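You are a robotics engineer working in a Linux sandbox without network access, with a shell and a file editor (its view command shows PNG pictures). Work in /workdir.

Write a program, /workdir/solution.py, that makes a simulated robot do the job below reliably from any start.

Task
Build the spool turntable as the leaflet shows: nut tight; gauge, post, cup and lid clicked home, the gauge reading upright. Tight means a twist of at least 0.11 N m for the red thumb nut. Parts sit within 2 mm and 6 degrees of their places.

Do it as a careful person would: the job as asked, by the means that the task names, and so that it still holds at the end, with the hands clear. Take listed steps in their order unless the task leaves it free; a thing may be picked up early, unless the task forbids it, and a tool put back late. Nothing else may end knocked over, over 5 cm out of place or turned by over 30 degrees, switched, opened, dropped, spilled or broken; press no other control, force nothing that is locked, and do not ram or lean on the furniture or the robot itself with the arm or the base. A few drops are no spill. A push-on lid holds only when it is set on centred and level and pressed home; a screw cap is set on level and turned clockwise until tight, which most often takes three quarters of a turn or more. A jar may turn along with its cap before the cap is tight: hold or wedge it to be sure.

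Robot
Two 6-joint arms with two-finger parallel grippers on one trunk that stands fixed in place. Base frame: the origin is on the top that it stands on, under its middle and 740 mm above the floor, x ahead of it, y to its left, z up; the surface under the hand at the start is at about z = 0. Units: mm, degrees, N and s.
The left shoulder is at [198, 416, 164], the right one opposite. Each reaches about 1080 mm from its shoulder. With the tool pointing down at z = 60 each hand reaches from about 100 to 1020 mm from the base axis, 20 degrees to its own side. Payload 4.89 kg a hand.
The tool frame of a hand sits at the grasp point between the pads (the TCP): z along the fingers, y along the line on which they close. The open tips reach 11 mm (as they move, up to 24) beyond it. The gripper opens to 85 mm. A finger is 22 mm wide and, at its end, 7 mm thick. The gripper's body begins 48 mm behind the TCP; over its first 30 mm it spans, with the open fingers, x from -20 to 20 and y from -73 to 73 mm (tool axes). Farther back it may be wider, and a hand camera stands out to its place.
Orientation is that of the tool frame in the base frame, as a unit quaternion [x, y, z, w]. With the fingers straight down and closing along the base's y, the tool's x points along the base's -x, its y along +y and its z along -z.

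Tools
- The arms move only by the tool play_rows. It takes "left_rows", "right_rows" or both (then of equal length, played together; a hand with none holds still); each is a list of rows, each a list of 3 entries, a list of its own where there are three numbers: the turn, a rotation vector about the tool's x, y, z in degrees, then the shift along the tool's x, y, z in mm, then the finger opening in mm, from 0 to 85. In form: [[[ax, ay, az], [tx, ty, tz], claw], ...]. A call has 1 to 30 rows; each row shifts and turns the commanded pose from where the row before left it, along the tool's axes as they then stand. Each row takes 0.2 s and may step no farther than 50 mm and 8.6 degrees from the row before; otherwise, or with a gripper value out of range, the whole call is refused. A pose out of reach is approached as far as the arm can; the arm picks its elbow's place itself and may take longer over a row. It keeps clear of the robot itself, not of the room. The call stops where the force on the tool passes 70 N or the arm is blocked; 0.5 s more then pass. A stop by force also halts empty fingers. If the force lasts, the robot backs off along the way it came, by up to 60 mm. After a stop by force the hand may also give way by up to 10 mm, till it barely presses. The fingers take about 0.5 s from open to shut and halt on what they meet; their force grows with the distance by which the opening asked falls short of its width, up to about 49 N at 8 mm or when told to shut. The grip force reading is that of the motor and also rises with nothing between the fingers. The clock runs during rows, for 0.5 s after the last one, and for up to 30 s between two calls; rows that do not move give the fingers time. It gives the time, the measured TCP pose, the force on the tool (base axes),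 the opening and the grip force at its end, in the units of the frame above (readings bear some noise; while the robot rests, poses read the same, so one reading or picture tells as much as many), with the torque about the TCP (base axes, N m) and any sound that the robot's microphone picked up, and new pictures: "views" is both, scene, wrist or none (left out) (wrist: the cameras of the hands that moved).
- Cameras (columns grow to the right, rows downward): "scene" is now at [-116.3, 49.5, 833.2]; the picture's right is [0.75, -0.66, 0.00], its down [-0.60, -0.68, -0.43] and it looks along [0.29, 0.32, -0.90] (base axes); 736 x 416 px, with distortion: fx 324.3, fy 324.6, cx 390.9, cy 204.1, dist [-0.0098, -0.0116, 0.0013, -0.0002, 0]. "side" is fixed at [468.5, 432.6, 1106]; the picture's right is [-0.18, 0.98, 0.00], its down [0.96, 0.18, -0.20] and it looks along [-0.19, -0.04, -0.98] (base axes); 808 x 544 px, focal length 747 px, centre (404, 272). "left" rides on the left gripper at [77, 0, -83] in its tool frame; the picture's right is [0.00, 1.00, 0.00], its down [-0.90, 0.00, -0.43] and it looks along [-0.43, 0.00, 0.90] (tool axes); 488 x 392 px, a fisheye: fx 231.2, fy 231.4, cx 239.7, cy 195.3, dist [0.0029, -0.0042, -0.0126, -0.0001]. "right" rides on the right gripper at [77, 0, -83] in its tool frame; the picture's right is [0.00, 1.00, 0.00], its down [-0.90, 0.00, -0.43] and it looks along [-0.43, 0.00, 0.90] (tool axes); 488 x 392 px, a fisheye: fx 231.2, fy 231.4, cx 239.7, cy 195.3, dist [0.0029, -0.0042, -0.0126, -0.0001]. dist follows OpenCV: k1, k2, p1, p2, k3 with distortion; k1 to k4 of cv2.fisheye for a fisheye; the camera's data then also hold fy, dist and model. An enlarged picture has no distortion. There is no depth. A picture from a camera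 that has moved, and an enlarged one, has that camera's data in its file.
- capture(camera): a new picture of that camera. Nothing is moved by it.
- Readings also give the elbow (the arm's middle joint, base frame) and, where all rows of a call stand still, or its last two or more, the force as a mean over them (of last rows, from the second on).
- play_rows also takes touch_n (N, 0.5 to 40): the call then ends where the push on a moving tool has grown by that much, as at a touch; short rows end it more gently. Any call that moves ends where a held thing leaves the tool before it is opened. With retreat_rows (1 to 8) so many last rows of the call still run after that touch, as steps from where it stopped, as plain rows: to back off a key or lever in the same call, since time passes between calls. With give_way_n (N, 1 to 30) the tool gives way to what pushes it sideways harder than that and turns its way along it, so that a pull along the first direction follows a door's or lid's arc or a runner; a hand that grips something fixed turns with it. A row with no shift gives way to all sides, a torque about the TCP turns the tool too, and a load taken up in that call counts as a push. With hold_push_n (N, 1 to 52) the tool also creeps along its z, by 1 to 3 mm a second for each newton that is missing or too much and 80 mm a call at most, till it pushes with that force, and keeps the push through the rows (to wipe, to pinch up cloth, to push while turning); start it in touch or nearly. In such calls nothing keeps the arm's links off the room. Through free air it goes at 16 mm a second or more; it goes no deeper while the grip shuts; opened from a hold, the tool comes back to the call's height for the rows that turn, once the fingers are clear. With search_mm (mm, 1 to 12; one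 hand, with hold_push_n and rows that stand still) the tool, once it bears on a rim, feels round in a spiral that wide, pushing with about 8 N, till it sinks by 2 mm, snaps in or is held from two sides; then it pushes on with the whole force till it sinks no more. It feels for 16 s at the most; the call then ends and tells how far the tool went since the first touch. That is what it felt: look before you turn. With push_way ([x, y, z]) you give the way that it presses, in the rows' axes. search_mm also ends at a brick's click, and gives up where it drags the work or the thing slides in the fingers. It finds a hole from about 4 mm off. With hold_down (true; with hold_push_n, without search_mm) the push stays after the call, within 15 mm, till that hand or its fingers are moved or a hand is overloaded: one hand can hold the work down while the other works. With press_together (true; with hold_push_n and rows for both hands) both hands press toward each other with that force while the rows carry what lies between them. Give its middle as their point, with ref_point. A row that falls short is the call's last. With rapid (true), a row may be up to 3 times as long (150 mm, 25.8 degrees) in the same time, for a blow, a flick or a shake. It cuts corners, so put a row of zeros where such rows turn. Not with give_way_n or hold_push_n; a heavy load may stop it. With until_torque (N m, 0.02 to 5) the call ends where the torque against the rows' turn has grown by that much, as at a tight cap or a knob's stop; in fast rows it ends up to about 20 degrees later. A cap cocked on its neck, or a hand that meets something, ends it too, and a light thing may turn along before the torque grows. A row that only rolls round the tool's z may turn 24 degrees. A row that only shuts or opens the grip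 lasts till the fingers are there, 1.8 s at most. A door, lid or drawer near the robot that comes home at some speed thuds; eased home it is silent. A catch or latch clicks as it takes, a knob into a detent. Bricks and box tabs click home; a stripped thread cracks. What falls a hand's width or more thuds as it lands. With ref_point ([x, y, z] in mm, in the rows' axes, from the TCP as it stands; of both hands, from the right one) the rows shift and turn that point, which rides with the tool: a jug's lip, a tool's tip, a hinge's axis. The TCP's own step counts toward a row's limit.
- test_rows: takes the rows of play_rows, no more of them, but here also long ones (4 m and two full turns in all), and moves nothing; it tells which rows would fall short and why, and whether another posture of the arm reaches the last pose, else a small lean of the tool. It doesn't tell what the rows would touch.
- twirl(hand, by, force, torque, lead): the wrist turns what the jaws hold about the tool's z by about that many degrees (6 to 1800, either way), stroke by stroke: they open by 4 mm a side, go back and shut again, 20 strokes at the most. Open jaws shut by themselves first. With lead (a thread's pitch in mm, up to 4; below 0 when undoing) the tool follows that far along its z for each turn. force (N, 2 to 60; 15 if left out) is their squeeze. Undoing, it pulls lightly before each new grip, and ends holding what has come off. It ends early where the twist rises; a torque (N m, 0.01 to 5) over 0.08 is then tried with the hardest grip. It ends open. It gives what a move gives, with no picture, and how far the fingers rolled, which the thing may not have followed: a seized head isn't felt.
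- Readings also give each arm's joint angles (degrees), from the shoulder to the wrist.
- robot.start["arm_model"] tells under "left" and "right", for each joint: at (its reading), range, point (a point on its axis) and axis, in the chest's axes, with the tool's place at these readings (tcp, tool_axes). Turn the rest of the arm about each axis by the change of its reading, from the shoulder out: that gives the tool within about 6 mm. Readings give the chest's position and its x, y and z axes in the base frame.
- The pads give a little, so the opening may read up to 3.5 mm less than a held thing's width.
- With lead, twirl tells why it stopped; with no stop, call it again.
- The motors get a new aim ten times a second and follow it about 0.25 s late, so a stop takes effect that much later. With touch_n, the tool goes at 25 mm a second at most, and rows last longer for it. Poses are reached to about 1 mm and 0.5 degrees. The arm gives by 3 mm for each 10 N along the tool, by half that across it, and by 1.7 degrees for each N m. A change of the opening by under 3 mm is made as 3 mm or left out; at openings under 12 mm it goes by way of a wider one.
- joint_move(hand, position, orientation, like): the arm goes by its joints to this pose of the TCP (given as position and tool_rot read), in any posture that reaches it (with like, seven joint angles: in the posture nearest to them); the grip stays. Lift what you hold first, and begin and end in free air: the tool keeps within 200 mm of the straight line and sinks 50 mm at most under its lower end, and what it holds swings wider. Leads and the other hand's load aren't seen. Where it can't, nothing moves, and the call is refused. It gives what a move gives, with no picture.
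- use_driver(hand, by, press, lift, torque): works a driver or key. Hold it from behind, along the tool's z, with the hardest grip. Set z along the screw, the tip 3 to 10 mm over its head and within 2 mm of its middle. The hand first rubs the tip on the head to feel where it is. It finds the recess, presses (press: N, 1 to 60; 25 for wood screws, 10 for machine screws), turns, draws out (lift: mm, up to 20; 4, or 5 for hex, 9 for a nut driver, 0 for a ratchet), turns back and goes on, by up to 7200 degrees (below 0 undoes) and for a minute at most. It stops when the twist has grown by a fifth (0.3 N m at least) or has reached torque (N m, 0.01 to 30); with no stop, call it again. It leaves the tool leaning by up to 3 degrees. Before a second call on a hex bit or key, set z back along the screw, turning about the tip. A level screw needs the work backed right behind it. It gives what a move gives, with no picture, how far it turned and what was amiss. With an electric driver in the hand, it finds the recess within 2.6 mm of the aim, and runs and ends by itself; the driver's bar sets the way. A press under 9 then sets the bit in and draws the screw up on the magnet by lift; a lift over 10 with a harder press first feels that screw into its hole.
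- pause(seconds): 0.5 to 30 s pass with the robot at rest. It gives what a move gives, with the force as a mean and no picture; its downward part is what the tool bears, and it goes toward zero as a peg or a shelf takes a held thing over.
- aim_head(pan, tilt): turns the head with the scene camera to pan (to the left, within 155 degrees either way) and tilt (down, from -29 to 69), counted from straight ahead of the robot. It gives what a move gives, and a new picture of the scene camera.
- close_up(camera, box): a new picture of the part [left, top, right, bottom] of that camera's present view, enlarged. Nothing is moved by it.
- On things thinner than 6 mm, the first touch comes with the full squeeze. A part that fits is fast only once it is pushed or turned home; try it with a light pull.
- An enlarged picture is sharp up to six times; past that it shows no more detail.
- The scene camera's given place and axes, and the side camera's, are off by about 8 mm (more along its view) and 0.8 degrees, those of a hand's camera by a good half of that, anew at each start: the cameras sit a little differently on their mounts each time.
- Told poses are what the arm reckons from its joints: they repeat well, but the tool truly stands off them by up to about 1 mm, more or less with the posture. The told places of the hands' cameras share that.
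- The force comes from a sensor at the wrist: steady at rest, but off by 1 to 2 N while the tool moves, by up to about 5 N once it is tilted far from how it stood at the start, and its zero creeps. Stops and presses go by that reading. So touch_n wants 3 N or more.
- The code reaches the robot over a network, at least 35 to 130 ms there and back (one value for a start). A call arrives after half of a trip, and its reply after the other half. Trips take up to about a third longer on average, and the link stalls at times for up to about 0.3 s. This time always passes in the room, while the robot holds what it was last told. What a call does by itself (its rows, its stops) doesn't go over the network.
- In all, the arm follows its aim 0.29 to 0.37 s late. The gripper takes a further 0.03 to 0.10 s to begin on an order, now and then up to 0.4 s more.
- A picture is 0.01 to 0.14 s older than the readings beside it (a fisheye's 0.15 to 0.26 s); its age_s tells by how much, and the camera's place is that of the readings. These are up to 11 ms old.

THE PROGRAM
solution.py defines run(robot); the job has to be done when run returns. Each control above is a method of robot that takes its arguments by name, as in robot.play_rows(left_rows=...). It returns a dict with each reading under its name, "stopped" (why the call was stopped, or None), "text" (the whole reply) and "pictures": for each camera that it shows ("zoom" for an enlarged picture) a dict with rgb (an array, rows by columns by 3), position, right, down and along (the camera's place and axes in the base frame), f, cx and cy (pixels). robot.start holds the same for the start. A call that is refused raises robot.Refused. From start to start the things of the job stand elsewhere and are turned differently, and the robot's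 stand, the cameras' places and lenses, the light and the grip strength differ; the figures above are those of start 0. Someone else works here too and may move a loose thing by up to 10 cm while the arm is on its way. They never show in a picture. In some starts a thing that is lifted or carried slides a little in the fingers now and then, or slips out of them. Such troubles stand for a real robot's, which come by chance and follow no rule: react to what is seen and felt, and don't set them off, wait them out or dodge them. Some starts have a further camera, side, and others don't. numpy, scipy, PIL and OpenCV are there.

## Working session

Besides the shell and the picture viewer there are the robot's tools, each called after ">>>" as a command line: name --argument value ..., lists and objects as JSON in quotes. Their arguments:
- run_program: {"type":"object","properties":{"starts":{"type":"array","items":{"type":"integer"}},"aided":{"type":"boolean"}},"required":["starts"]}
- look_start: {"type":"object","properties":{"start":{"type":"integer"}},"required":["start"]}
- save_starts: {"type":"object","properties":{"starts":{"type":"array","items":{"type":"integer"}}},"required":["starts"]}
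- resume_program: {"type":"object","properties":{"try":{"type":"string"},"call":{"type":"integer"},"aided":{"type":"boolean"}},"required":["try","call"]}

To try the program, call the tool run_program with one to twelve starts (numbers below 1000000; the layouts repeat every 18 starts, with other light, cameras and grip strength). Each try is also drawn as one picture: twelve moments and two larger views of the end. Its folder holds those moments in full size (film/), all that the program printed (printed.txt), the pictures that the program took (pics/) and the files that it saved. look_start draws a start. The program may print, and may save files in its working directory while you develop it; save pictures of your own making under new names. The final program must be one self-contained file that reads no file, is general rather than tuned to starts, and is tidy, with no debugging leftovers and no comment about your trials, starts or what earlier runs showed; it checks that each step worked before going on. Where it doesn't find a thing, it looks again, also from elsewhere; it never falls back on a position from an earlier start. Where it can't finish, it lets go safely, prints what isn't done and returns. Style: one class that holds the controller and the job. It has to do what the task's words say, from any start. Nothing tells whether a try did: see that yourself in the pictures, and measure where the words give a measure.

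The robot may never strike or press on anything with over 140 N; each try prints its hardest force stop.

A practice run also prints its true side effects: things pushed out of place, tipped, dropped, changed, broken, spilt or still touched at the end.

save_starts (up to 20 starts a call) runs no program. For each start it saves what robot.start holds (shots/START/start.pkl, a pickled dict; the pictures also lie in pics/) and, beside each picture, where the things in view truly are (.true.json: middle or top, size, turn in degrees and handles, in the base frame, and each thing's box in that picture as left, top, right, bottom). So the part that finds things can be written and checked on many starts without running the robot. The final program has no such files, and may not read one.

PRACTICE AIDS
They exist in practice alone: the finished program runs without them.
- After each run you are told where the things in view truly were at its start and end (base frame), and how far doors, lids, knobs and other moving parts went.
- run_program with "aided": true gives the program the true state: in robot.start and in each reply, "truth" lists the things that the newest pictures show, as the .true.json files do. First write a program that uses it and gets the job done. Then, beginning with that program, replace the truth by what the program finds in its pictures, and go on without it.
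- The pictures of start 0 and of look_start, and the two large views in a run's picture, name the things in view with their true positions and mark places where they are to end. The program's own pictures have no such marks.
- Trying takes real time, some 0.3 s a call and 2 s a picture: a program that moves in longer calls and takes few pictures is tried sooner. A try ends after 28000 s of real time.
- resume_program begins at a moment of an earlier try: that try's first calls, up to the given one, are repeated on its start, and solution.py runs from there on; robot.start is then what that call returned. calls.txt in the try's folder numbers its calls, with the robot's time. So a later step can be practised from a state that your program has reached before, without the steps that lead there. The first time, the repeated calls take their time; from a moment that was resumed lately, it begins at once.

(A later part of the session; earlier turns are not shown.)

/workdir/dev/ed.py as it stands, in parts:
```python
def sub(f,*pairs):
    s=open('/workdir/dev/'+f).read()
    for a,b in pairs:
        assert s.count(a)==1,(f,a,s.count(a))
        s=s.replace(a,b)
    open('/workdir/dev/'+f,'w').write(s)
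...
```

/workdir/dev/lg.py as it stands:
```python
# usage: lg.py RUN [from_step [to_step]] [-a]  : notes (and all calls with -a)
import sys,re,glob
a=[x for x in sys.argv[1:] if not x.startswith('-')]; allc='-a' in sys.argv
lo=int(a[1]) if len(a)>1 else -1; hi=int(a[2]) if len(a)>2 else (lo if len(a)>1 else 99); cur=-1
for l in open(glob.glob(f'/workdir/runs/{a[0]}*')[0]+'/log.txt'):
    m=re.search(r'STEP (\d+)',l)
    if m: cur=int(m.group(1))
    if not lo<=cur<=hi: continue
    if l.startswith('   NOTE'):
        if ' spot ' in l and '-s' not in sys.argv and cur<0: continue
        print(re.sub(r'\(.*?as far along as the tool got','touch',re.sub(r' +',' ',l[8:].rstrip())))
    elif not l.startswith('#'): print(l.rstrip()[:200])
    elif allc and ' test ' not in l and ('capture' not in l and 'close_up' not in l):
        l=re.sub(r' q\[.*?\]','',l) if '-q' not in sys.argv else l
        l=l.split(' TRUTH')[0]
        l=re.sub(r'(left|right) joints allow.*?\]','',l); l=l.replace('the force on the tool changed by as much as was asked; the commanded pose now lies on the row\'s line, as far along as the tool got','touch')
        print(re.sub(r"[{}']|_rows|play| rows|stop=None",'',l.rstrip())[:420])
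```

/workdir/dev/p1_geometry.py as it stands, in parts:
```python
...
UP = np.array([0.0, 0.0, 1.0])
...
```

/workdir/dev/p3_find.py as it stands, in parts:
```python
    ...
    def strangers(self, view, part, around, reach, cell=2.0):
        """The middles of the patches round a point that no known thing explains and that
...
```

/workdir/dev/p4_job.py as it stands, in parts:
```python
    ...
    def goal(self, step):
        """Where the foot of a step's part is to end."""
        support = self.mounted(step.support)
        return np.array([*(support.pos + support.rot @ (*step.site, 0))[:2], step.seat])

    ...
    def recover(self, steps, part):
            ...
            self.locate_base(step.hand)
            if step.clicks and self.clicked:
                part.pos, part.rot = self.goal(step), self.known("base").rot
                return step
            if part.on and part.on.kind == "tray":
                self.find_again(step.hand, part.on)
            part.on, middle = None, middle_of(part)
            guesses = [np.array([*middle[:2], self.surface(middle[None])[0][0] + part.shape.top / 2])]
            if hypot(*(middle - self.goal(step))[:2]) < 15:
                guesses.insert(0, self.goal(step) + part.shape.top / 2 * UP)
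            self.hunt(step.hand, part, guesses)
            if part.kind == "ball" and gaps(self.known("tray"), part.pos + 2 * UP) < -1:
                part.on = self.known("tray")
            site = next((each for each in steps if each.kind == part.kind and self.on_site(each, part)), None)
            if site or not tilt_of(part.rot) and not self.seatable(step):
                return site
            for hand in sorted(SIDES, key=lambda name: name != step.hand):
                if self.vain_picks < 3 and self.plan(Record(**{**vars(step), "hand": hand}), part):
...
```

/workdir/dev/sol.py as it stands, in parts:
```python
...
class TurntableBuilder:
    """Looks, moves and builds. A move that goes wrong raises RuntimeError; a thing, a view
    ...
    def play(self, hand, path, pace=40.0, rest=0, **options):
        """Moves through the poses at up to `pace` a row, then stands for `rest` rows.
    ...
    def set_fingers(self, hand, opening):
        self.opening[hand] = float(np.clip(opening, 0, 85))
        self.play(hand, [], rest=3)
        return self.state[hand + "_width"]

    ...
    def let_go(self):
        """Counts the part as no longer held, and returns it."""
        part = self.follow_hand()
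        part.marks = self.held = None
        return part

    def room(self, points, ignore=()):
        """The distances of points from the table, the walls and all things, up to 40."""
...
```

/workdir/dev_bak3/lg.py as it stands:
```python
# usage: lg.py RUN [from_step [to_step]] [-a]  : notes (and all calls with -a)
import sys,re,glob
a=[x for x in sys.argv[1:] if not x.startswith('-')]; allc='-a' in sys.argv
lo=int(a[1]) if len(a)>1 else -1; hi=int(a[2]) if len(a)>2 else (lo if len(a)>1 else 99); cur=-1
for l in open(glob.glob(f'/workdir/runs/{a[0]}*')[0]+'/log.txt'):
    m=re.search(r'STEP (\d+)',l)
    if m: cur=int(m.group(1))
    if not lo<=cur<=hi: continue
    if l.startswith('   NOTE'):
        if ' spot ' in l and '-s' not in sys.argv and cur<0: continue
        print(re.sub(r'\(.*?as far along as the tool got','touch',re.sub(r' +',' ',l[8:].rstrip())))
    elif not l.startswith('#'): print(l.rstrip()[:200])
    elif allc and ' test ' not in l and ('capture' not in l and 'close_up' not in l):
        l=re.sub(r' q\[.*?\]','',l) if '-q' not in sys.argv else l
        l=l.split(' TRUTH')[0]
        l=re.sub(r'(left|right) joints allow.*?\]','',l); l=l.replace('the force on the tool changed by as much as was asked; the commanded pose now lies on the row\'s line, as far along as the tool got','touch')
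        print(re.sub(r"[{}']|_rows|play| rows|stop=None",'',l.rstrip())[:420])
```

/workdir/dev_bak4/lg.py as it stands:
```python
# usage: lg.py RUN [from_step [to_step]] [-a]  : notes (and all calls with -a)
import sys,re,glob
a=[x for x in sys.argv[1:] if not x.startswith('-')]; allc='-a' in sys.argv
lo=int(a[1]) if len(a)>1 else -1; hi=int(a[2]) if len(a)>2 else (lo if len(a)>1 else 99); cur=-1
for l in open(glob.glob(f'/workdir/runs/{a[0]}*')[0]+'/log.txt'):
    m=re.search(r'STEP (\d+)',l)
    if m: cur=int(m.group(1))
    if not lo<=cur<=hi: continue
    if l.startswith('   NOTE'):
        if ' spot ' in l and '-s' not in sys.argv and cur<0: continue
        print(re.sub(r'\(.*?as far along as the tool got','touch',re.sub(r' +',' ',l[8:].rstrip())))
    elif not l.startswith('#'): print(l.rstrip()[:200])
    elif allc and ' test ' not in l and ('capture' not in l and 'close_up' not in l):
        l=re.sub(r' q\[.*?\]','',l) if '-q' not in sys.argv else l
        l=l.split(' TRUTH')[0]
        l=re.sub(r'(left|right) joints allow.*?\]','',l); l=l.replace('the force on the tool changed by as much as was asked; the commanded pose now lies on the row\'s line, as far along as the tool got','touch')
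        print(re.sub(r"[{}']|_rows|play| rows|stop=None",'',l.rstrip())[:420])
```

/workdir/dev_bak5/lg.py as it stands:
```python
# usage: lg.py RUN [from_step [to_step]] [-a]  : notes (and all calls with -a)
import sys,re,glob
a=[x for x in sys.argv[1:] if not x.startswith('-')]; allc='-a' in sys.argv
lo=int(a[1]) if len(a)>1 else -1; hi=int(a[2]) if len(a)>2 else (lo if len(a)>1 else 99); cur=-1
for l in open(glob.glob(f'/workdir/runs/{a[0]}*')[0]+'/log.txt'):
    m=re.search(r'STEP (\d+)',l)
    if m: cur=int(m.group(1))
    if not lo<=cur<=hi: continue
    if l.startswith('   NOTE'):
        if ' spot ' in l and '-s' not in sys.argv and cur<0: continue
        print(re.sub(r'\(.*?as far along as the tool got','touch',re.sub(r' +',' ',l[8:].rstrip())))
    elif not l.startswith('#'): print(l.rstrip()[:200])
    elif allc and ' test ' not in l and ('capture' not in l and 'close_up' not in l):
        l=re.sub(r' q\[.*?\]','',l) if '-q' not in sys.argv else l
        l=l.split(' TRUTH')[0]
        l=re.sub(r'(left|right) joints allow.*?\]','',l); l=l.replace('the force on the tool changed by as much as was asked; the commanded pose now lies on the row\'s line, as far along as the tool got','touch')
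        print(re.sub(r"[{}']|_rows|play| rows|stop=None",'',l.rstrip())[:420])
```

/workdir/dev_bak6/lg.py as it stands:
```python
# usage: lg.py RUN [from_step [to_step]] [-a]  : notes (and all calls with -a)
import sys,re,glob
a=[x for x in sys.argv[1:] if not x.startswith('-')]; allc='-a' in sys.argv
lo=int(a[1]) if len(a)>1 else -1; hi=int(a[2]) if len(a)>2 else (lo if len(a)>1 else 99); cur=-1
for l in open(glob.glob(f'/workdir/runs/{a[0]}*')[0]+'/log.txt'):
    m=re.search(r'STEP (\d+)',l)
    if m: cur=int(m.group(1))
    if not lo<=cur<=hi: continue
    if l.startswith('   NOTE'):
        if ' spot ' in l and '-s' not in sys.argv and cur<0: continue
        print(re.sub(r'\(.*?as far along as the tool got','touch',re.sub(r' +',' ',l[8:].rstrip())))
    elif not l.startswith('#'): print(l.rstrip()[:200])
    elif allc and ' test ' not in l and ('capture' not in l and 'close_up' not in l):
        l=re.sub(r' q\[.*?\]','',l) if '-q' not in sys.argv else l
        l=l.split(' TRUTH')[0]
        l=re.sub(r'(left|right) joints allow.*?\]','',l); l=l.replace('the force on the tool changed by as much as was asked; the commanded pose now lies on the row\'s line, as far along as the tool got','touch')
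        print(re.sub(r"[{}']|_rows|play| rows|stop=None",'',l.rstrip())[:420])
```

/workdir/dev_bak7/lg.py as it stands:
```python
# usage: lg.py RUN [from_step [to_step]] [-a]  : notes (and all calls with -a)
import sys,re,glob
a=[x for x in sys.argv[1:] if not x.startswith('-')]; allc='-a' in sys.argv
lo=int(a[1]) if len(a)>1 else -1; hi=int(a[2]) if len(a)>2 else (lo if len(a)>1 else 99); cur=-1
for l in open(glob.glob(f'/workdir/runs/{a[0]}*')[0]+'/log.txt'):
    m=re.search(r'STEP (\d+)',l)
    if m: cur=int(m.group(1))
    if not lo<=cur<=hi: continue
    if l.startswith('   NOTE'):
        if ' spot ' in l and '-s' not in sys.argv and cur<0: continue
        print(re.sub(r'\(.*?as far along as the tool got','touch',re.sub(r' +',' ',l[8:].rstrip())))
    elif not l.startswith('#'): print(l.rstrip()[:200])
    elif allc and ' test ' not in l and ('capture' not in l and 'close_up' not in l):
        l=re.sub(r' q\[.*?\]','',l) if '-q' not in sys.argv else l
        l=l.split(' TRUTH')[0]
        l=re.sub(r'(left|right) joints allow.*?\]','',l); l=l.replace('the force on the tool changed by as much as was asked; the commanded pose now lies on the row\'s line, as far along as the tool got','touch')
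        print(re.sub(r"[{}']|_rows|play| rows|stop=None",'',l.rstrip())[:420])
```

```bash
cd /workdir/dev && python3 lg.py 049_start116 4 | cut -c1-240 | head -70; cat p3_find.py
```

```text
#408 816s STEP 4 cage
#408 816s plan cage (90, 0) 4.19
#412 825s sight cage 0.87 True [-0.6 1.37 0. ] 22.83
#416 832s grip cage 39.9 42.3 [0.3 0.1 0.7] [-0.2 -0.45 1.14]
#417 832s sight cage 0.84 True [-0.03 -0.04 0. ] 22.77
#418 832s marks 789 0.93
#422 850s in hand 0.84 0.84 [-0.02 -0. 0.07] 0.1 39.9
#423 850s base 0.57 [-0.13 -0.25 0. ] [368.43 404.19 0. ] -115.79
#424 850s support 0.87 [-0.62 0.08 -0. ] [379.9 426.89 12. ] -115.79
#427 854s in hand 0.89 0.89 [-0.01 0. 0.06] 0.03 39.9
#429 860s TROUBLE the cage slipped out of the fingers
 at mount_next:1983 > insert:1771 > come_down:1626 > play:755 RuntimeError
#435 868s base 0.6 [ 0.52 -0.39 0.14] [367.88 403.82 0. ] -115.79
#439 872s outlook left -40
#442 877s outlook left 50
#445 884s outlook left (380, 450, 0)
#449 893s outlook left (390, 720, 0)
#452 899s outlook left (480, 820, 20)
#456 908s outlook left (130, 760, 30)
#459 914s outlook left (250, 850, 90)
#472 945s outlook right -40
#476 959s outlook right 50
#480 968s outlook right (320, 290, 50)
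#483 975s outlook right (380, 130, 0)
#487 982s outlook right (480, 60, 30)
#491 991s outlook right (130, 130, 0)
#494 998s outlook right (250, 60, 90)
#494 998s TROUBLE the cage is not to be seen
 at mount_next:1968 > recover:1931 > hunt:1367 LookupError
#507 1030s base 0.63 [-0.14 -0.01 -0.04] [368.02 403.8 0. ] -115.78
#510 1033s outlook left -40
#513 1038s outlook left 50
#516 1044s outlook left (380, 450, 0)
#520 1054s outlook left (390, 720, 0)
#523 1060s outlook left (480, 820, 20)
#527 1068s outlook left (130, 760, 30)
#530 1075s outlook left (250, 850, 90)
#544 1106s outlook right -40
#548 1121s outlook right 50
#552 1130s outlook right (320, 290, 50)
#555 1137s outlook right (380, 130, 0)
#559 1144s outlook right (480, 60, 30)
#564 1154s outlook right (130, 130, 0)
#567 1162s outlook right (250, 60, 90)
#567 1162s TROUBLE the cage is not to be seen
 at mount_next:1968 > recover:1931 > hunt:1367 LookupError
#582 1196s base 0.6 [ 0.06 -0.03 0.02] [367.96 403.78 0. ] -115.77
#585 1199s outlook left -40
#588 1204s outlook left 50
#591 1210s outlook left (380, 450, 0)
#594 1218s outlook left (390, 720, 0)
#598 1225s outlook left (480, 820, 20)
#602 1234s outlook left (130, 760, 30)
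#605 1241s outlook left (250, 850, 90)
#619 1272s outlook right -40
#623 1287s outlook right 50
#627 1296s outlook right (320, 290, 50)
#630 1303s outlook right (380, 130, 0)
#634 1310s outlook right (480, 60, 30)
#638 1319s outlook right (130, 130, 0)
#642 1328s outlook right (250, 60, 90)
#642 1328s TROUBLE the cage is not to be seen
 at mount_next:1968 > recover:1931 > hunt:1367 LookupError
#656 1360s base 0.59 [-0.1 0.18 -0.03] [368.07 403.95 0. ] -115.73
#659 1363s outlook left -40
#662 1368s outlook left 50
#665 1375s outlook left (380, 450, 0)
#669 1384s outlook left (390, 720, 0)
#672 1390s outlook left (480, 820, 20)
#676 1399s outlook left (130, 760, 30)

    def known(self, kind):
        return next((item for item in self.things if item.kind == kind), None)

    def fit_on_table(self, view, subjects, shift, swing=0.0):
        """Matches things that stand upright, within a shift and a turn. A loose cage or
        gauge may be turned any way."""
        first = subjects[0]
        if first.kind in ("cage", "gauge") and first.on is None:
            self.match([view], subjects, ON_TABLE, (shift, shift))
            trials = [thing(first.kind, first.pos, turn([0, 0, yaw]) @ first.rot)
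                      for yaw in range(0, min(180, first.shape.repeat), 20)]
            first.rot = max(trials, key=lambda each: self.match(
                [view], [each], ON_TABLE_TURNING, (1.5, 1.5, 12))).rot
            if first.kind == "gauge" and figures_on_top(view, first) < 0:
                first.rot = turn([0, 0, 180]) @ first.rot
            shift, swing = 1.5, 2
        if swing and first.shape.repeat:
            return self.match([view], subjects, ON_TABLE_TURNING, (shift, shift, swing))
        return self.match([view], subjects, ON_TABLE, (shift, shift))

    def has_room(self, item):
        """Whether a thing could stand where it seems to, beside the known ones."""
        inner = min(item.shape.plate.half) if item.shape.reach > 60 else item.shape.reach
        points = np.vstack([ring(item.pos, share * inner, 1, 8)[0] for share in (0.1, 0.7)])
        return all(gaps(other, points).min() > 0 for other in self.things)

    def spot(self, subjects, views, around, reach):
        """Moves a thing, with all it carries, to its best sighting round a point.
        Returns whether there is a good one."""
        first = subjects[0]
        guesses = [(suits, place, view) for view in views
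                   for suits, place in likely_places(view, first.kind, around, reach)
                   if self.has_room(place)]
        best, least = None, 0.3
        for suits, place, view in sorted(guesses, key=lambda guess: -guess[0])[:10]:
            for half_turn in (0, 180) if first.kind == "base" else (0,):
                copies = [Record(**vars(item)) for item in subjects]
                move_together(copies, place.pos - first.pos,
                              turn([0, 0, half_turn]) @ place.rot @ first.rot.T)
                score = self.fit_on_table(view, copies, max(12, first.shape.reach / 9), 7)
                score *= self.colour_share(view, copies) * np.sqrt(suits)
                if score > least and self.has_room(copies[0]):
                    best, least = copies[0], score
        self.note('spot', first.kind, least, best.pos if best else None)
        if best:
            move_together(subjects, best.pos - first.pos, best.rot @ first.rot.T)
        return best is not None

    def overlook(self, hand, places):
        """Pictures from above the places, each given as x, y and the tool's yaw."""
        self.bring_in(hand)
        views = []
        for x, y, yaw in places:
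            with suppress(LookupError):
                self.travel(hand, np.array([x, y, 285.0]), stance(yaw), 85, TALLEST + 60)
                views.append(self.look(hand))
        return views

    def take_stock(self, views, kinds):
        """Adds the things of these kinds that the views show; returns the kinds not found."""
        missing = []
        for kind in kinds:
            item = thing(kind, np.zeros(3))
            around, reach = ((520, 450), 100) if kind == "leaflet" else (TABLE_MIDDLE, 480)
            if self.spot([item], views, around, reach):
                self.things.append(item)
                if kind == "leaflet":
                    self.walls[0] = item.pos[0] + 130
            else:
                missing.append(kind)
        return missing

    def search(self, hand, kinds, views=()):
        """Finds things of these kinds in the views, or else from further lookouts."""
        missing = self.take_stock(views, kinds) if views else kinds
        for each in sorted(SIDES, key=lambda name: name != hand):
            for places in (LOOKOUTS[each][3:], LOOKOUTS[each][:3]):
                if missing:
                    missing = self.take_stock(self.overlook(each, places), missing)
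        for kind in missing:
            if kind in ("leaflet", "base", "tray"):
                raise LookupError(f"the {kind} is not to be seen")
            self.hunt(hand, thing(kind, (*TABLE_MIDDLE, 0)))

    def find_again(self, hand, item):
        """Finds a thing that is no longer where it was, with all that it carries."""
        subjects = self.group(item)
        self.things = [other for other in self.things if all(other is not each for each in subjects)]
        try:
            for each in sorted(SIDES, key=lambda name: name != hand):
                for place in sorted(LOOKOUTS[each], key=lambda at: hypot(*(item.pos[:2] - at[:2]))):
                    if self.spot(subjects, self.overlook(each, [place]), item.pos, 140):
                        return
            raise LookupError(f"the {item.kind} is not to be seen")
        finally:
            self.things += subjects

    def survey(self):
        """Calibrates both cameras and finds the whole kit."""
        views = []
        for hand, kind in (("right", "gauge"), ("left", "cage")):
            views += self.overlook(hand, LOOKOUTS[hand][:3])
            del self.things[len(FIXTURES):]
            self.take_stock(views, ["leaflet"])
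            self.search(hand, [kind], views)
            for tries_left in (2, 1, 0):
                self.bring_in(hand)
                if self.calibrate(hand, self.known(kind)):
                    break
                if not tries_left:
                    raise RuntimeError(f"the {hand} camera could not be calibrated")
                self.find_again(hand, self.known(kind))
            for view in views:
                mount_view(view, self.mount[view.hand])
        del self.things[len(FIXTURES):]
        self.search("left", KIT, views)
        tray = self.known("tray")
        for seat in TRAY_SEATS:
            ball = thing("ball", tray.pos + tray.rot @ (*seat, tray.shape.plate.top))
            ball.on = tray
            self.things.append(ball)

    def face(self, hand, point, swing, pitch, distance):
        """Takes the hand to look along the tool at a point, as nearly as may be from the
        side, slope and distance that are asked."""
        facing = degrees(atan2(point[1] - 420 * SIDES[hand], point[0] - 60))
        points = hand_points(85)
        changes = product((0, 15, -15, 30, -30, 50, -50, 80, -80, 120, -120),
                          (0, -10, 10, -20, -30), (0, 25, 60))
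        for more_swing, more_pitch, further in sorted(changes, key=lambda c: np.abs(c) @ (1, 2.5, 0.6)):
            rot = stance(facing + swing + more_swing, pitch + more_pitch)
            pos = point - (distance + further) * rot[:, 2]
            swept = points @ rot.T + pos
            sight_line = np.linspace(pos + rot @ CAMERA_AT, np.array([*point[:2], TALLEST + 35]), 12)
            if (well_in_reach(hand, pos, rot) and self.misgiving(hand, pos, rot) < 20
                    and swept[:, 2].min() > TALLEST
                    and self.room(swept).min() > 25 and self.room(sight_line).min() > 15):
                with suppress(LookupError):
                    return self.travel(hand, pos, rot, 85, TALLEST + 35)
        raise LookupError(f"the {hand} hand cannot get a view")

    def calibrate(self, hand, mark):
        """Finds how the camera sits on the hand, and the table's height, from several
        views of one part. Returns whether all the views agree."""
        start, top = mark.pos.copy(), mark.shape.drums[0].top * UP
        sightings, guess = [], np.zeros(9)

        def misses(guess):
            for view, _ in sightings:
                mount_view(view, guess[:6])
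            return np.ravel([seen - (start + top + guess[6:] - view.eye) @ view.axes
                             for view, seen in sightings])

        for wish in CALIBRATION_VIEWS:
            self.face(hand, start + mark.shape.top * UP, *wish)
            view = self.look(hand, middle_of(mark), mark.shape.reach + 18)
            if not sightings:
                self.fit_on_table(view, [mark], 16)
            self.match([view], [mark], IN_SPACE, (10, 10, 14))
            score = self.match([view], [mark], IN_SPACE_TURNING, (1.5, 1.5, 4, 3))
            self.note('calibrate', score, mark.pos, heading(mark.rot))
            if score < 0.5:
                break
            sightings.append((view, (mark.pos + top - view.eye) @ view.axes))
            now = misses(guess)
            slopes = np.array([100 * (now - misses(guess + nudge)) for nudge in np.eye(9) / 100])
            guess = np.linalg.solve(slopes @ slopes.T + np.diag((SIGHTING_SPREAD / CALIBRATION_SPREAD) ** 2),
                                    slopes @ (now + guess @ slopes))
            self.mount[hand], mark.pos = guess[:6], start + guess[6:]
        mark.pos[2] = 0.0
        self.note('mount', guess, np.abs(misses(guess)).reshape(-1, 3).max(1))
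        if len(sightings) < len(CALIBRATION_VIEWS) or np.abs(misses(guess)).max() > 7 * SIGHTING_SPREAD:
            self.mount[hand] = np.zeros(6)
            return False
        self.table[hand] += guess[8]
        self.aim[hand] = (self.aim[hand][0] - guess[8] * UP, self.aim[hand][1])
        return True

    # ----------------------------------------------------------------------- finding a lost part

    def surface(self, points):
        """For each point: the height of the flat top under it, and the number of the thing
        that this belongs to (-1 for the table)."""
        heights, owners = np.zeros(points.shape[:-1]), np.full(points.shape[:-1], -1)
        for number, item in enumerate(self.things):
            if item.kind in ("base", "tray", *DISCS):
                local, form = ((points - item.pos) @ item.rot)[..., :2], item.shape
                if form.plate:
                    tops = [((np.abs(local) < form.plate.half).all(-1), form.plate.top)]
                else:
                    solid = np.all([np.linalg.norm(local - d.at, axis=-1) >= d.bore for d in form.drums], 0)
                    tops = [(solid & (np.linalg.norm(local, axis=-1) < d.radius), d.top) for d in form.drums]
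                for inside, top in tops:
                    higher = inside & (heights < item.pos[2] + top)
                    heights[higher], owners[higher] = item.pos[2] + top, number
        return heights, owners

    def in_the_open(self, view, points):
        """Which points are in sight with no known thing even near the line to them."""
        seen = self.in_sight(view, points, []) & (points[:, 1] > KIT_BORDER)
        for height in (3, 8, 14, 21, 30, 40, 52, 66):
            rays = view.eye - points[seen]
            seen[seen] = self.room(points[seen] + rays * height / rays[:, 2:]) > 2.5
        for ball in (item for item in self.things if item.kind == "ball"):
            rays = points[seen] - view.eye
            aside = np.cross(rays, middle_of(ball) - view.eye)
            seen[seen] = np.linalg.norm(aside, axis=1) > (BALL_RADIUS + 3) * np.linalg.norm(rays, axis=1)
        return seen

    def strangers(self, view, part, around, reach, cell=2.0):
        """The middles of the patches round a point that no known thing explains and that
        might be this part, the likeliest first."""
        form, steps = part.shape, np.arange(-reach, reach, cell)
        ground = np.dstack([*np.meshgrid(around[0] + steps, around[1] + steps), np.zeros((len(steps),) * 2)])
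        ground[..., 2], owners = self.surface(ground)
        outer, height = hypot(form.reach, form.top / 2) + 5, min(form.reach, form.top / 2)
        if part.kind == "ball":
            ground += BALL_RADIUS * UP
            seen, scores = self.in_the_open(view, ground.reshape(-1, 3)), np.zeros(owners.shape)
            scores.flat[seen] = shine(view, ground.reshape(-1, 3)[seen]) - 1.15 if seen.any() else 0
        else:
            pixels = project(view, ground)
            seen = self.in_the_open(view, ground.reshape(-1, 3) + 0.2 * UP).reshape(owners.shape)
            suits = sample(colour_mask(view, form.colour), pixels) * seen
            light = sample(view.soft.max(2) ** 2, pixels)
            for number in np.unique(owners[seen & (owners >= 0)]):
                cells = seen & (owners == number)
                if suits[cells].mean() > 0.6:
                    suits[cells] = light[cells] > 1.5 * np.median(light[cells])
            if form.colour == "grey":
                cells = seen & (owners < 0)
                suits[cells] = 1 - sample(colour_mask(view, "mat"), pixels)[cells]
            offsets = np.arange(-(outer + 10) // cell, (outer + 10) // cell + 1) * cell
            radii = np.hypot(*np.meshgrid(offsets, offsets))
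            inside, rim = (cv2.filter2D(suits, -1, mask / mask.sum(), borderType=cv2.BORDER_CONSTANT)
                           for mask in (radii < 0.85 * form.reach, (radii > outer) & (radii < outer + 10)))
            scores, rays = inside * (1 - 1.5 * rim), view.eye - ground
            ground += rays * height / rays[..., 2:]
        found = []
        while len(found) < 10 and scores.max() > 0.2:
            row, column = np.unravel_index(scores.argmax(), scores.shape)
            found.append(ground[row, column])
            self.note('stranger', found[-1], float(scores.max()))
            cv2.circle(scores, (int(column), int(row)), int(outer / cell), 0, -1)
        return found

    def likeness(self, views, part, score):
        """An edge score, marked down if the part lacks its colour or cuts into its floor."""
        points = skin(part.shape) @ part.rot.T + part.pos
        sunk = (self.surface(points)[0] - points[:, 2]).clip(0).mean() + max(0, -2 - points[:, 2].min())
        points += 0.3 * (middle_of(part) - points)
        shares = [sample(colour_mask(view, part.shape.colour), project(view, points)[None]).mean()
                  for view in views]
        return score * min(1, 2.5 * np.mean(shares)) - 0.05 * sunk

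    def feel_for(self, hand, ball):
        """Whether the shut fingertips meet a ball in a pocket. Seen from aside, the race that
        shows in an empty pocket looks much the same."""
        poses = []
        for yaw, pitch in product(range(0, 360, 45), PITCHES):
            tip, rot = ball.pos + (8 + 11 * abs(sin(radians(pitch)))) * UP, stance(yaw, pitch)
            poses.append((tip - tip_length(0) * rot[:, 2], rot))
        efforts = [self.effort(hand, *pose, 0, TALLEST) for pose in poses]
        if min(efforts) == np.inf:
            raise LookupError("the pocket is out of reach")
        pos, rot = poses[np.argmin(efforts)]
        self.travel(hand, pos + 22 * UP, rot, 0, TALLEST + 25)
        met = self.play(hand, [(pos, rot)], pace=2, rest=2, touch_n=4)
        self.note('felt for', bool(met), self.pose(hand)[0] - pos)
        self.rise(hand, 22)
        return met is not None

    def look_from_two_sides(self, hand, part, point):
        views = []
        for swing in (-45, 45):
            self.face(hand, point, swing, 0, 75)
            views.append(self.look(hand, point, hypot(part.shape.reach, part.shape.top / 2) + 18))
        return views

    def make_out_ball(self, hand, ball, guess):
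        """Whether a ball lies near a point; if so, finds just where."""
        views = self.look_from_two_sides(hand, ball, guess)
        middle = (self.strangers(views[-1], ball, guess, 12, 0.5) or [guess])[0]
        ball.pos, ball.rot = middle - BALL_RADIUS * UP, np.eye(3)
        self.match(views, [ball], IN_SPACE, (4, 4, 4))
        ball.pos[2] = self.surface(ball.pos[None])[0][0]
        score = self.match(views, [ball], ON_TABLE, (2, 2))
        self.note('made out', ball.kind, score, ball.pos, [shine(view, ball.pos[None] + 8 * UP) for view in views])
        for pocket in (self.goal(step) for step in self.undone() if step.kind == "ball"):
            if hypot(*(ball.pos - pocket)[:2]) < 6:
                ball.pos = pocket
                return self.feel_for(hand, ball)
        return score > 0.2 and all(gleams(view, ball) for view in views)

    def best_lie(self, views, part, guess):
        """Matches a part near a point from all the ways it may have fallen; keeps the best."""
        results, floor = [], self.surface(guess[None])[0][0]
        for spin in ways_to_fall(part.kind):
            part.rot = turn(spin)
            part.pos = guess - part.shape.top / 2 * part.rot[:, 2]
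            if any(spin):
                part.pos[2] = max(part.pos[2], floor - (skin(part.shape) @ part.rot[2]).min())
            self.match(views, [part], IN_SPACE, (14, 14, 14))
            if not any(spin):
                self.fit_on_table(views[-1], [part], 2)
            score = self.match(views, [part], tipping(part), (3, 3, 3, 18, 18))
            results.append((self.likeness(views, part, score), part.pos, part.rot))
        score, part.pos, part.rot = max(results, key=lambda each: each[0] + 0.08 * (tilt_of(each[2]) < 6))
        self.note('made out', part.kind, score, part.pos, part.rot[:, 2], sorted({(round(float(r[0]), 2), 10 * round(tilt_of(r[2]) / 10)) for r in results})[::-1][:5])
        return score

    def make_out(self, hand, part, guess):
        """Whether a part lies near a point; if so, finds just where and how."""
        if part.kind == "ball":
            return self.make_out_ball(hand, part, guess)
        for _ in range(2):
            views = self.look_from_two_sides(hand, part, guess)
            score = self.best_lie(views, part, guess)
            if score < 0.2 or np.linalg.norm(middle_of(part) - guess) < 12 + part.shape.reach / 4:
                break
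            guess = middle_of(part)
        other = turned_over(part)
        if (part.kind in REVERSIBLE and part.rot[2, 2] < 0 or part.kind in TELLTALES
                and sum(telltale(view, other) - telltale(view, part) for view in views) > 0):
            part.pos, part.rot = other.pos, other.rot
            self.note('turned over')
        if tilt_of(part.rot) < 6:
            part.rot = np.eye(3)
            self.fit_on_table(views[-1], [part], 2)
        return score > 0.33

    def hunt(self, hand, part, guesses=()):
        """Finds a part wherever and however it lies: at the guessed middles, round its last
        known place, or else anywhere on the table."""
        last, tried = (part.pos, part.rot), []
        around = part.pos * [1, 1, 0] + 20 * UP
        outlooks = [(each, place) for each in sorted(SIDES, key=lambda name: name != hand) for place
                    in [-40, 50] + sorted(LOOKOUTS[each], key=lambda at: hypot(*(around[:2] - at[:2])))]
        self.things = [item for item in self.things if item is not part]
        try:
            for hand, place in outlooks:
                with suppress(LookupError):
                    if place in LOOKOUTS[hand]:
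                        view, reach = self.overlook(hand, [place])[0], 280
                        around = np.array([*place[:2], 20.0])
                    else:
                        self.bring_in(hand)
                        self.face(hand, last[0] * [1, 1, 0], place, -10, 150)
                        view, reach, around = self.look(hand), 190, last[0]
                    self.note('outlook', hand, place)
                    for guess in [*guesses, *self.strangers(view, part, around, reach)]:
                        if (self.room(guess[None])[0] > -4
                                and all(np.linalg.norm(guess - other) > 10 for other in tried)):
                            with suppress(LookupError):
                                if self.make_out(hand, part, guess) and all(
                                        hypot(*(middle_of(twin) - middle_of(part))[:2]) > part.shape.reach
                                        for twin in self.things if twin.kind == part.kind):
                                    floor = self.surface(skin(part.shape) + part.pos)[0].max()
                                    if not tilt_of(part.rot) and abs(part.pos[2] - floor) < 4:
                                        part.pos[2] = floor
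                                    return
                                tried.append(guess)
            part.pos, part.rot = last
            raise LookupError(f"the {part.kind} is not to be seen")
        finally:
            self.things.append(part)

    def note(self, *words):
        pass
```

View /workdir/runs/049_start116/film.png

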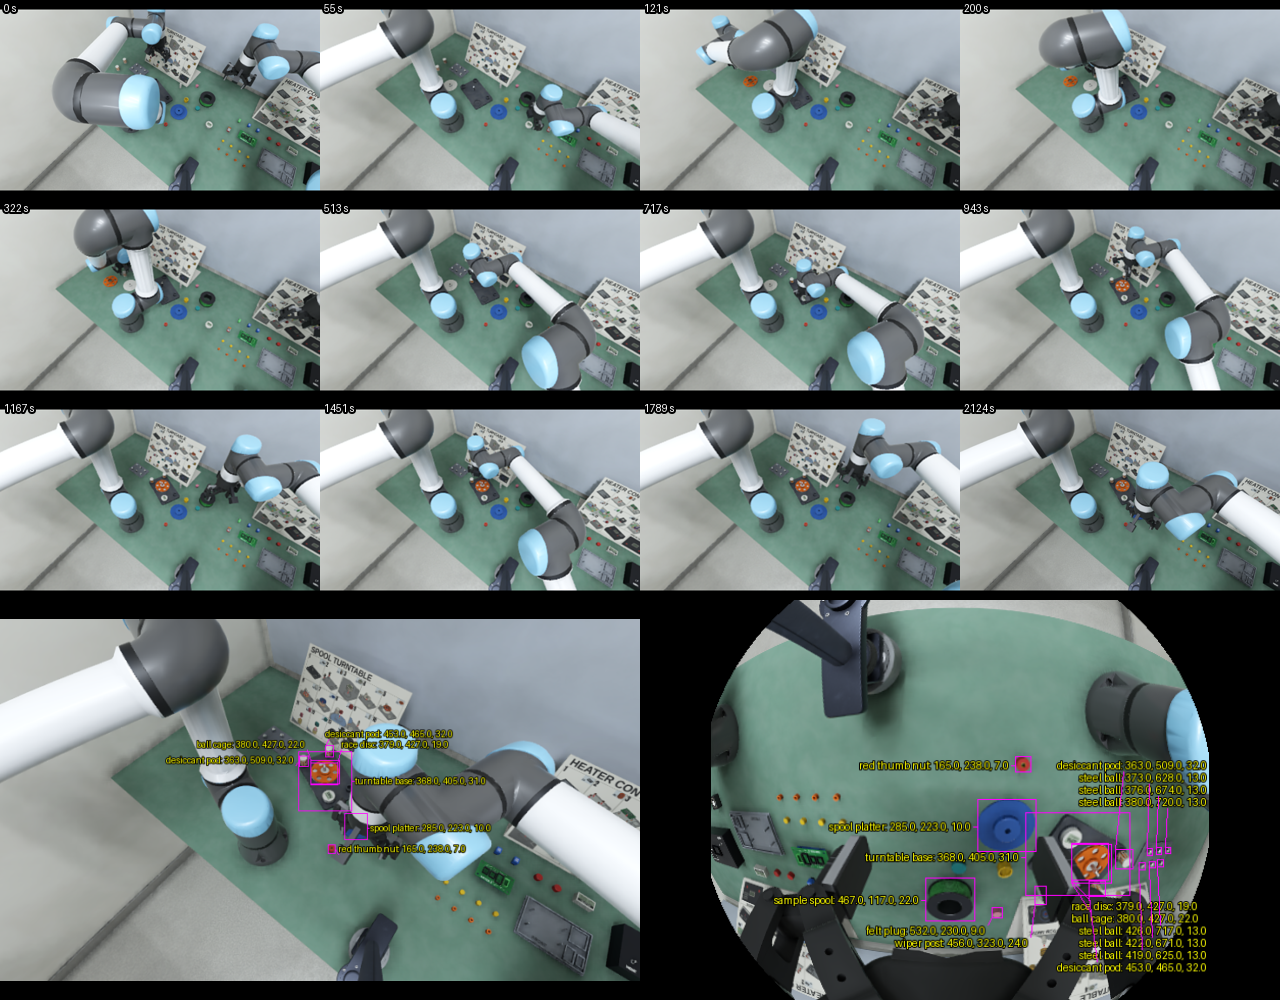

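```bash
cd /workdir/dev && cat ed.py && python3 - <<'E'
from ed import sub
sub('p3_find.py',
("""                    for guess in [*guesses, *self.strangers(view, part, around, reach)]:
                        if (self.room(guess[None])[0] > -4
                                and all(np.linalg.norm(guess - other) > 10 for other in tried)):
""","""                    others = [at for at in self.strangers(view, part, around, reach) if self.room(at[None]) > -4]
                    for guess in [*guesses, *others]:
                        if all(np.linalg.norm(guess - other) > 10 for other in tried):
"""))
sub('p4_job.py',
("""            if hypot(*(middle - self.goal(step))[:2]) < 15:
""","""            if hypot(*(middle - self.goal(step))[:2]) < 35:
"""))
E
cat > t_drop2.py <<'E'

import random
DROPS = None
CHANCE = 0.7
SEED = 0
_come_down = TurntableBuilder.come_down
def come_down(self, hand, pos, rot, height, point):
    global DROPS
    if DROPS is None:
        rng = random.Random(int(self.robot.start['pictures']['left']['rgb'].sum()) + SEED)
        DROPS = {n: rng.uniform(0.0, 0.9) for n in range(18) if rng.random() < CHANCE * (0.4 if 5 <= n <= 10 else 1)}
    if self.held and self.number in DROPS:
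        share = DROPS.pop(self.number)
        top = self.aim[hand][0][2] - pos[2]
        self.play(hand, [(pos + top * (1 - share) * UP, rot)], pace=4, touch_n=6)
        self.set_fingers(hand, min(85, self.state[hand + '_width'] + 8))
        TROUBLES_IN.append((self.number, round(top * (1 - share))))
        raise RuntimeError(f"the {self.let_go().kind} slipped INJECTED {top * (1 - share):.0f} mm over its seat")
    return _come_down(self, hand, pos, rot, height, point)
TurntableBuilder.come_down = come_down
TROUBLES_IN = []
_dump = dump
def dump():
    print('dropped at steps', TROUBLES_IN); _dump()
E
./build.sh t_rec.py t_run.py t_drop2.py; grep -n "^STEPS" -A32 p1_geometry.py | cut -c1-150; grep -n "^SHAPES" -A48 p1_geometry.py | cut -c1-170
```

```text
def sub(f,*pairs):
    s=open('/workdir/dev/'+f).read()
    for a,b in pairs:
        assert s.count(a)==1,(f,a,s.count(a))
        s=s.replace(a,b)
    open('/workdir/dev/'+f,'w').write(s)
def between(f,a,b,new):
    s=open('/workdir/dev/'+f).read(); i=s.index(a); j=s.index(b,i) if b else len(s)
    open('/workdir/dev/'+f,'w').write(s[:i]+new+s[j:])
102:STEPS = [
103-    *(fitting("pod", "left", "base", site, 24, 12) for site in POD_RINGS),
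104-    fitting("gauge", "right", "base", GAUGE_RING, 19.2, 12, clicks=True),
105-    fitting("race", "left", "base", STUD, 51.2, 12),
106-    fitting("cage", "left", "race", MIDDLE, 26, 15),
107-    *(fitting("ball", "left", "cage", site, 21, 15) for site in POCKETS),
108-    fitting("platter", "right", "base", STUD, 51.2, 31),
109-    fitting("nut", "right", "base", STUD, 62, 57),
110-    fitting("post", "right", "base", SOCKET, 30, 12, clicks=True),
111-    fitting("cup", "right", "post", MIDDLE, 59, 50, clicks=True),
112-    fitting("felt", "right", "cup", MIDDLE, 71.3, 63.3),
113-    fitting("lid", "right", "cup", MIDDLE, 81.3, 71.3, clicks=True),
114-    fitting("spool", "right", "platter", MIDDLE, 50, 36),
115-]
116-
117-
118-def run_of(steps):
119-    """The first steps, as far as one hand does them."""
120-    return list(takewhile(lambda step: step.hand == steps[0].hand, steps))
121-
122-
123-# Colours as log(red / green), log(blue / green) and log(green), less those of the mat.
124-COLOURS = [
125-    ("mat", (0, 0, -0.1)), ("grey", (0.24, 0.11, 0.42)), ("grey", (0.23, 0.16, -0.7)),
126-    ("orange", (0.82, -0.45, -0.26)), ("blue", (-0.22, 0.65, -0.26)),
127-    ("pink", (0.62, 0.25, -0.04)), ("red", (1.05, 0.05, -0.5)), ("yellow", (0.42, -0.9, 0.15)),
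128-    ("teal", (-0.55, 0.12, 0.1)), ("green", (-0.6, -0.6, -0.5)),
129-]
130-
131-# --------------------------------------------------------------------------- the robot
132-
133-SIDES = {"left": 1.0, "right": -1.0}
134-CAMERA_AT = np.array([77.0, 0.0, -83.0])
53:SHAPES = {
54-    "leaflet": shape("grey", plate=slab(297, 420, -150, 0), repeat=360),
55-    "base": shape("grey", [drum(5, 12, 51.2, 1, at=STUD), drum(3, 51.2, 62, 1.2, at=STUD),
56-                           drum(24.4, 12, 19.2, 0, 21.25, 1.2, GAUGE_RING),
57-                           drum(12, 12, 30, 0, 8.2, 1.2, SOCKET)]
58-                  + [drum(16.6, 12, 24, 0, 13.35, 1.2, at) for at in POD_RINGS],
59-                  slab(220, 140, 0, 12, 10), (10, 36), 360),
60-    "tray": shape("grey", [drum(10, 5, 9, at=at) for at in TRAY_SEATS],
61-                  slab(140, 90, 0, 5, 6), repeat=180),
62-    "spool": shape("grey", [drum(50, 41, 44, 0, 26, 2), drum(46.5, 3, 41), drum(50, 0, 3)],
63-                   grip=(26, 18)),
64-    "platter": shape("blue", [drum(54.7, 0, 5), drum(25.4, 5, 19, 2, 5.2)], grip=(50.8, 6.5)),
65-    "race": shape("grey", [drum(50, 0, 3), drum(15, 3, 14, 0, 5.2)], grip=(30, 4.5)),
66-    "cage": shape("orange", [drum(50, 0, 6), drum(20, 6, 14.5, 0, 15.4)]
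67-                  + [drum(0, 6, 6, 0, 8.3, at=at) for at in POCKETS], grip=(40, 7.3), repeat=60),
68-    "gauge": shape("grey", [drum(21, 0, 17.2, 1)], slab(30, 20, 17.2, 17.2), (42, 8.7), 360),
69-    "pod": shape("grey", [drum(13, 35, 40, 1.2), drum(12.95, 5, 35), drum(13, 1.2, 5), drum(11.8, 0, 1.2)],
70-                 grip=(26, 19)),
71-    "cup": shape("yellow", [drum(15, 0, 21.3, 0, 11.3, 1.1)], grip=(30, 4)),
72-    "lid": shape("teal", [drum(15, 0, 14, 1)], grip=(30, 3)),
73-    "felt": shape("pink", [drum(11, 0, 18, 1)], grip=(22, 9.7)),
74-    "nut": shape("red", [drum(10.9, 0, 13, 0, 3), drum(0, 13, 13, 0, 4)], grip=(22, 2.5)),
75-    "post": shape("grey", [drum(8, 0, 38), drum(5, 38, 47, 1.2)], grip=(16, 21)),
76-    "stud": shape("grey", [drum(5, 12, 62)], grip=(10, 36)),
77-    "column": shape("grey", [drum(75, 0, 30), drum(66, 30, 220)]),
78-    "mast": shape("grey", [drum(46, 0, 115), drum(36, 90, 115, at=(42, 0)),
79-                           drum(30, 115, 300, at=(-10, 0))]),
80-    "ball": shape("grey", [drum(7, 2, 16, 3)], grip=(16, 5)),
81-}
82-DISCS = ("race", "cage", "platter", "spool")
83-REVERSIBLE = ("pod", "felt", "spool")
84-TELLTALES = {"gauge": (6.0, 17.2), "lid": (11.3, 0.0), "nut": (5.1, 0.0)}
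85-BALL_RADIUS = 8.0
86-SPOOL_WALL = 36.8
87-FELT_PINCH = 2.5
88-LEAFLET_SLOPE = 62.0
89-NUT_HOME, NUT_TORQUE, THREAD_PITCH = 51.2, 0.18, 1.0
90-
91-
92-def fitting(kind, hand, support, site, entry, seat, clicks=False):
93-    """A step of the leaflet: a part goes to a site on its support. Its foot begins to
94-    engage at the height `entry` over the table and comes to rest at `seat`."""
95-    where = np.add(SUPPORTS[support], site)
96-    hover = max(entry, 63 if tuple(where) == STUD else 0) + 9
97-    return Record(kind=kind, hand=hand, support=support, site=site, where=where, hover=hover,
98-                  entry=entry, seat=seat, clicks=clicks)
99-
100-
101-SUPPORTS = {"base": MIDDLE, "race": STUD, "cage": STUD, "platter": STUD, "post": SOCKET, "cup": SOCKET}
```

```bash
cd /workdir/dev && python3 lg.py 049_start120 0 1 | cut -c1-200 | grep -B6 -A3 "fell short"; python3 lg.py 049_start120 -a -q | cut -c1-420 | grep -B5 -A3 "arm was b" | head -40; python3 lg.py 049_start123 13 | cut -c1-200 | grep -B12 -A3 "did not close"
```

```text
 at mount_next:1983 > insert:1766 > take_aim:1750 > travel:866 > glide:2137 RuntimeError
#117 232s base 0.49 [-0.11 -0.09 -0.03] [263.31 455.39 0. ] -68.64
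#120 236s outlook left -40
#120 236s stranger [199.81 576.39 13. ] 1.0
#120 236s stranger [311.4 485.5 25. ] 0.28
#150 246s made out pod 0.28 [202.71 559.72 5.81] [-0.02 0.48 0.88] [(0.28, 30), (0.22, 50), (0.18, 100), (0.14, 30), (0.1, 20)]
#154 262s TROUBLE the left hand fell short
 at mount_next:1968 > recover:1931 > hunt:1358 > make_out:1320 > look_from_two_sides:1279 > face:1142 > travel:866 > glide:2138 > glide:776 RuntimeError
#161 270s base 0.46 [ 0.02 -0.04 0. ] [263.3 455.35 0. ] -68.66
#164 275s outlook left -40
#448 840.6  left: 11, claw 0.0 -> [137.4, 680.4, 59.0] F[1.1, -0.3, -1.4] T[0.04, 0.11, 0.02] w39.7 g42.6 q[-121.9, -25.5, 0.0, 153.6, 117.3, 73.3, -123.7] 
#449 844.1  left: 19, claw 0.0, touch_n: 4 -> [136.8, 680.5, 34.7] F[0.7, 0.3, 0.7] T[-0.09, 0.04, 0.01] w39.7 g42.4 q[-122.1, -20.2, 0.0, 156.1, 125.0, 73.4, -123.8] stop=stopped in row 15 (left hand): touch  | stopped in row 15 (left hand): touch
#449 844s put down [137.08 681.18 34.14] 20.0 [-0.28 -0.68 0.27]
#450 845.6  left: 3, claw 46.7 -> [136.7, 680.5, 34.6] F[1.1, -0.2, -0.9] T[0.02, 0.1, 0.01] w46.5 g0.0 q[-122.6, -20.5, 0.0, 156.3, 124.8, 73.0, -124.5] 
#452 848.6  left: 11, claw 46.7 -> [136.1, 680.5, 125.7] F[1.2, -0.1, -1.2] T[0.01, 0.1, -0.01] w46.8 g0.0 q[-122.7, -34.5, 0.0, 145.8, 100.2, 73.0, -124.5] 
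#454 850.6  left: 30, claw 85.0 -> [161.5, 643.2, 125.7] F[1.3, -0.2, -0.5] T[0.04, 0.15, 0.01] w85.2 g0.0 q[-115.7, -44.8, 0.0, 148.9, 98.4, 77.0, -114.3] stop=stopped in row 8 (left hand): the arm was blocked (arm near the robots body); the commanded pose is now the measured one  | stops so far: 1 | stopped in row 8 (left hand): the arm was blocked (arm near the robots body); the commanded pose is now the measured 
#454 851s TROUBLE the left hand was stopped: stopped in row 8 (left hand): the arm was blocked (arm near the robot's body); the commanded pose is now the measured one
 at mount_next:1968 > recover:1921 > locate_base:1553 > face:1142 > travel:866 > glide:2138 > glide:766 RuntimeError
#457 857.3  left: 29, claw 85.0 -> [285.1, 474.0, 146.2] F[0.9, 0.0, 1.3] T[-0.01, 0.11, -0.04] w85.2 g0.0 q[-46.6, -30.1, 0.0, 138.8, 94.1, 91.8, -6.6]   | stops so far: 1
#458 857s base 0.62 [-0.34 -0.67 -0.09] [263.74 455.54 0. ] -68.57
#872 1804s TROUBLE the post slipped INJECTED 0.81
 at mount_next:1983 > insert:1766 > take_aim:1750 > travel:866 > glide:2137 RuntimeError
#878 1814s base 0.6 [ 0.69 -1.13 0.06] [296.14 414.06 0. ] -102.98
#881 1820s outlook right -40
#881 1820s stranger [383.17 352.4 8. ] 1.0
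#881 1820s stranger [212.92 325.33 20. ] 0.43
#881 1820s stranger [410.27 348.52 8. ] 0.37
#881 1820s stranger [439.32 183.94 8. ] 0.2
#887 1829s made out post 0.27 [354.71 353.69 34.26] [-0.41 -0.17 0.89] [(0.27, 30), (0.21, 160), (0.21, 120), (0.21, 90), (0.21, 60)]
#893 1850s made out post 0.35 [397.7 346.46 18.55] [-0.95 0.25 0.18] [(0.35, 80), (0.3, 160), (0.29, 160), (0.25, 160), (0.25, 110)]
#893 1850s take up right -14.47 20.0 7.38
#899 1873s grip post 0.0 31.3 [0.4 1.2 1. ] [0.31 0.14 0.25]
#899 1873s TROUBLE the fingers did not close on the post
 at mount_next:1968 > recover:1942 > take_up:1908 > grasp:1656 RuntimeError
#905 1885s base 0.62 [-0.01 0.11 -0. ] [296.09 413.96 0. ] -102.91
#909 1894s outlook right -40
```

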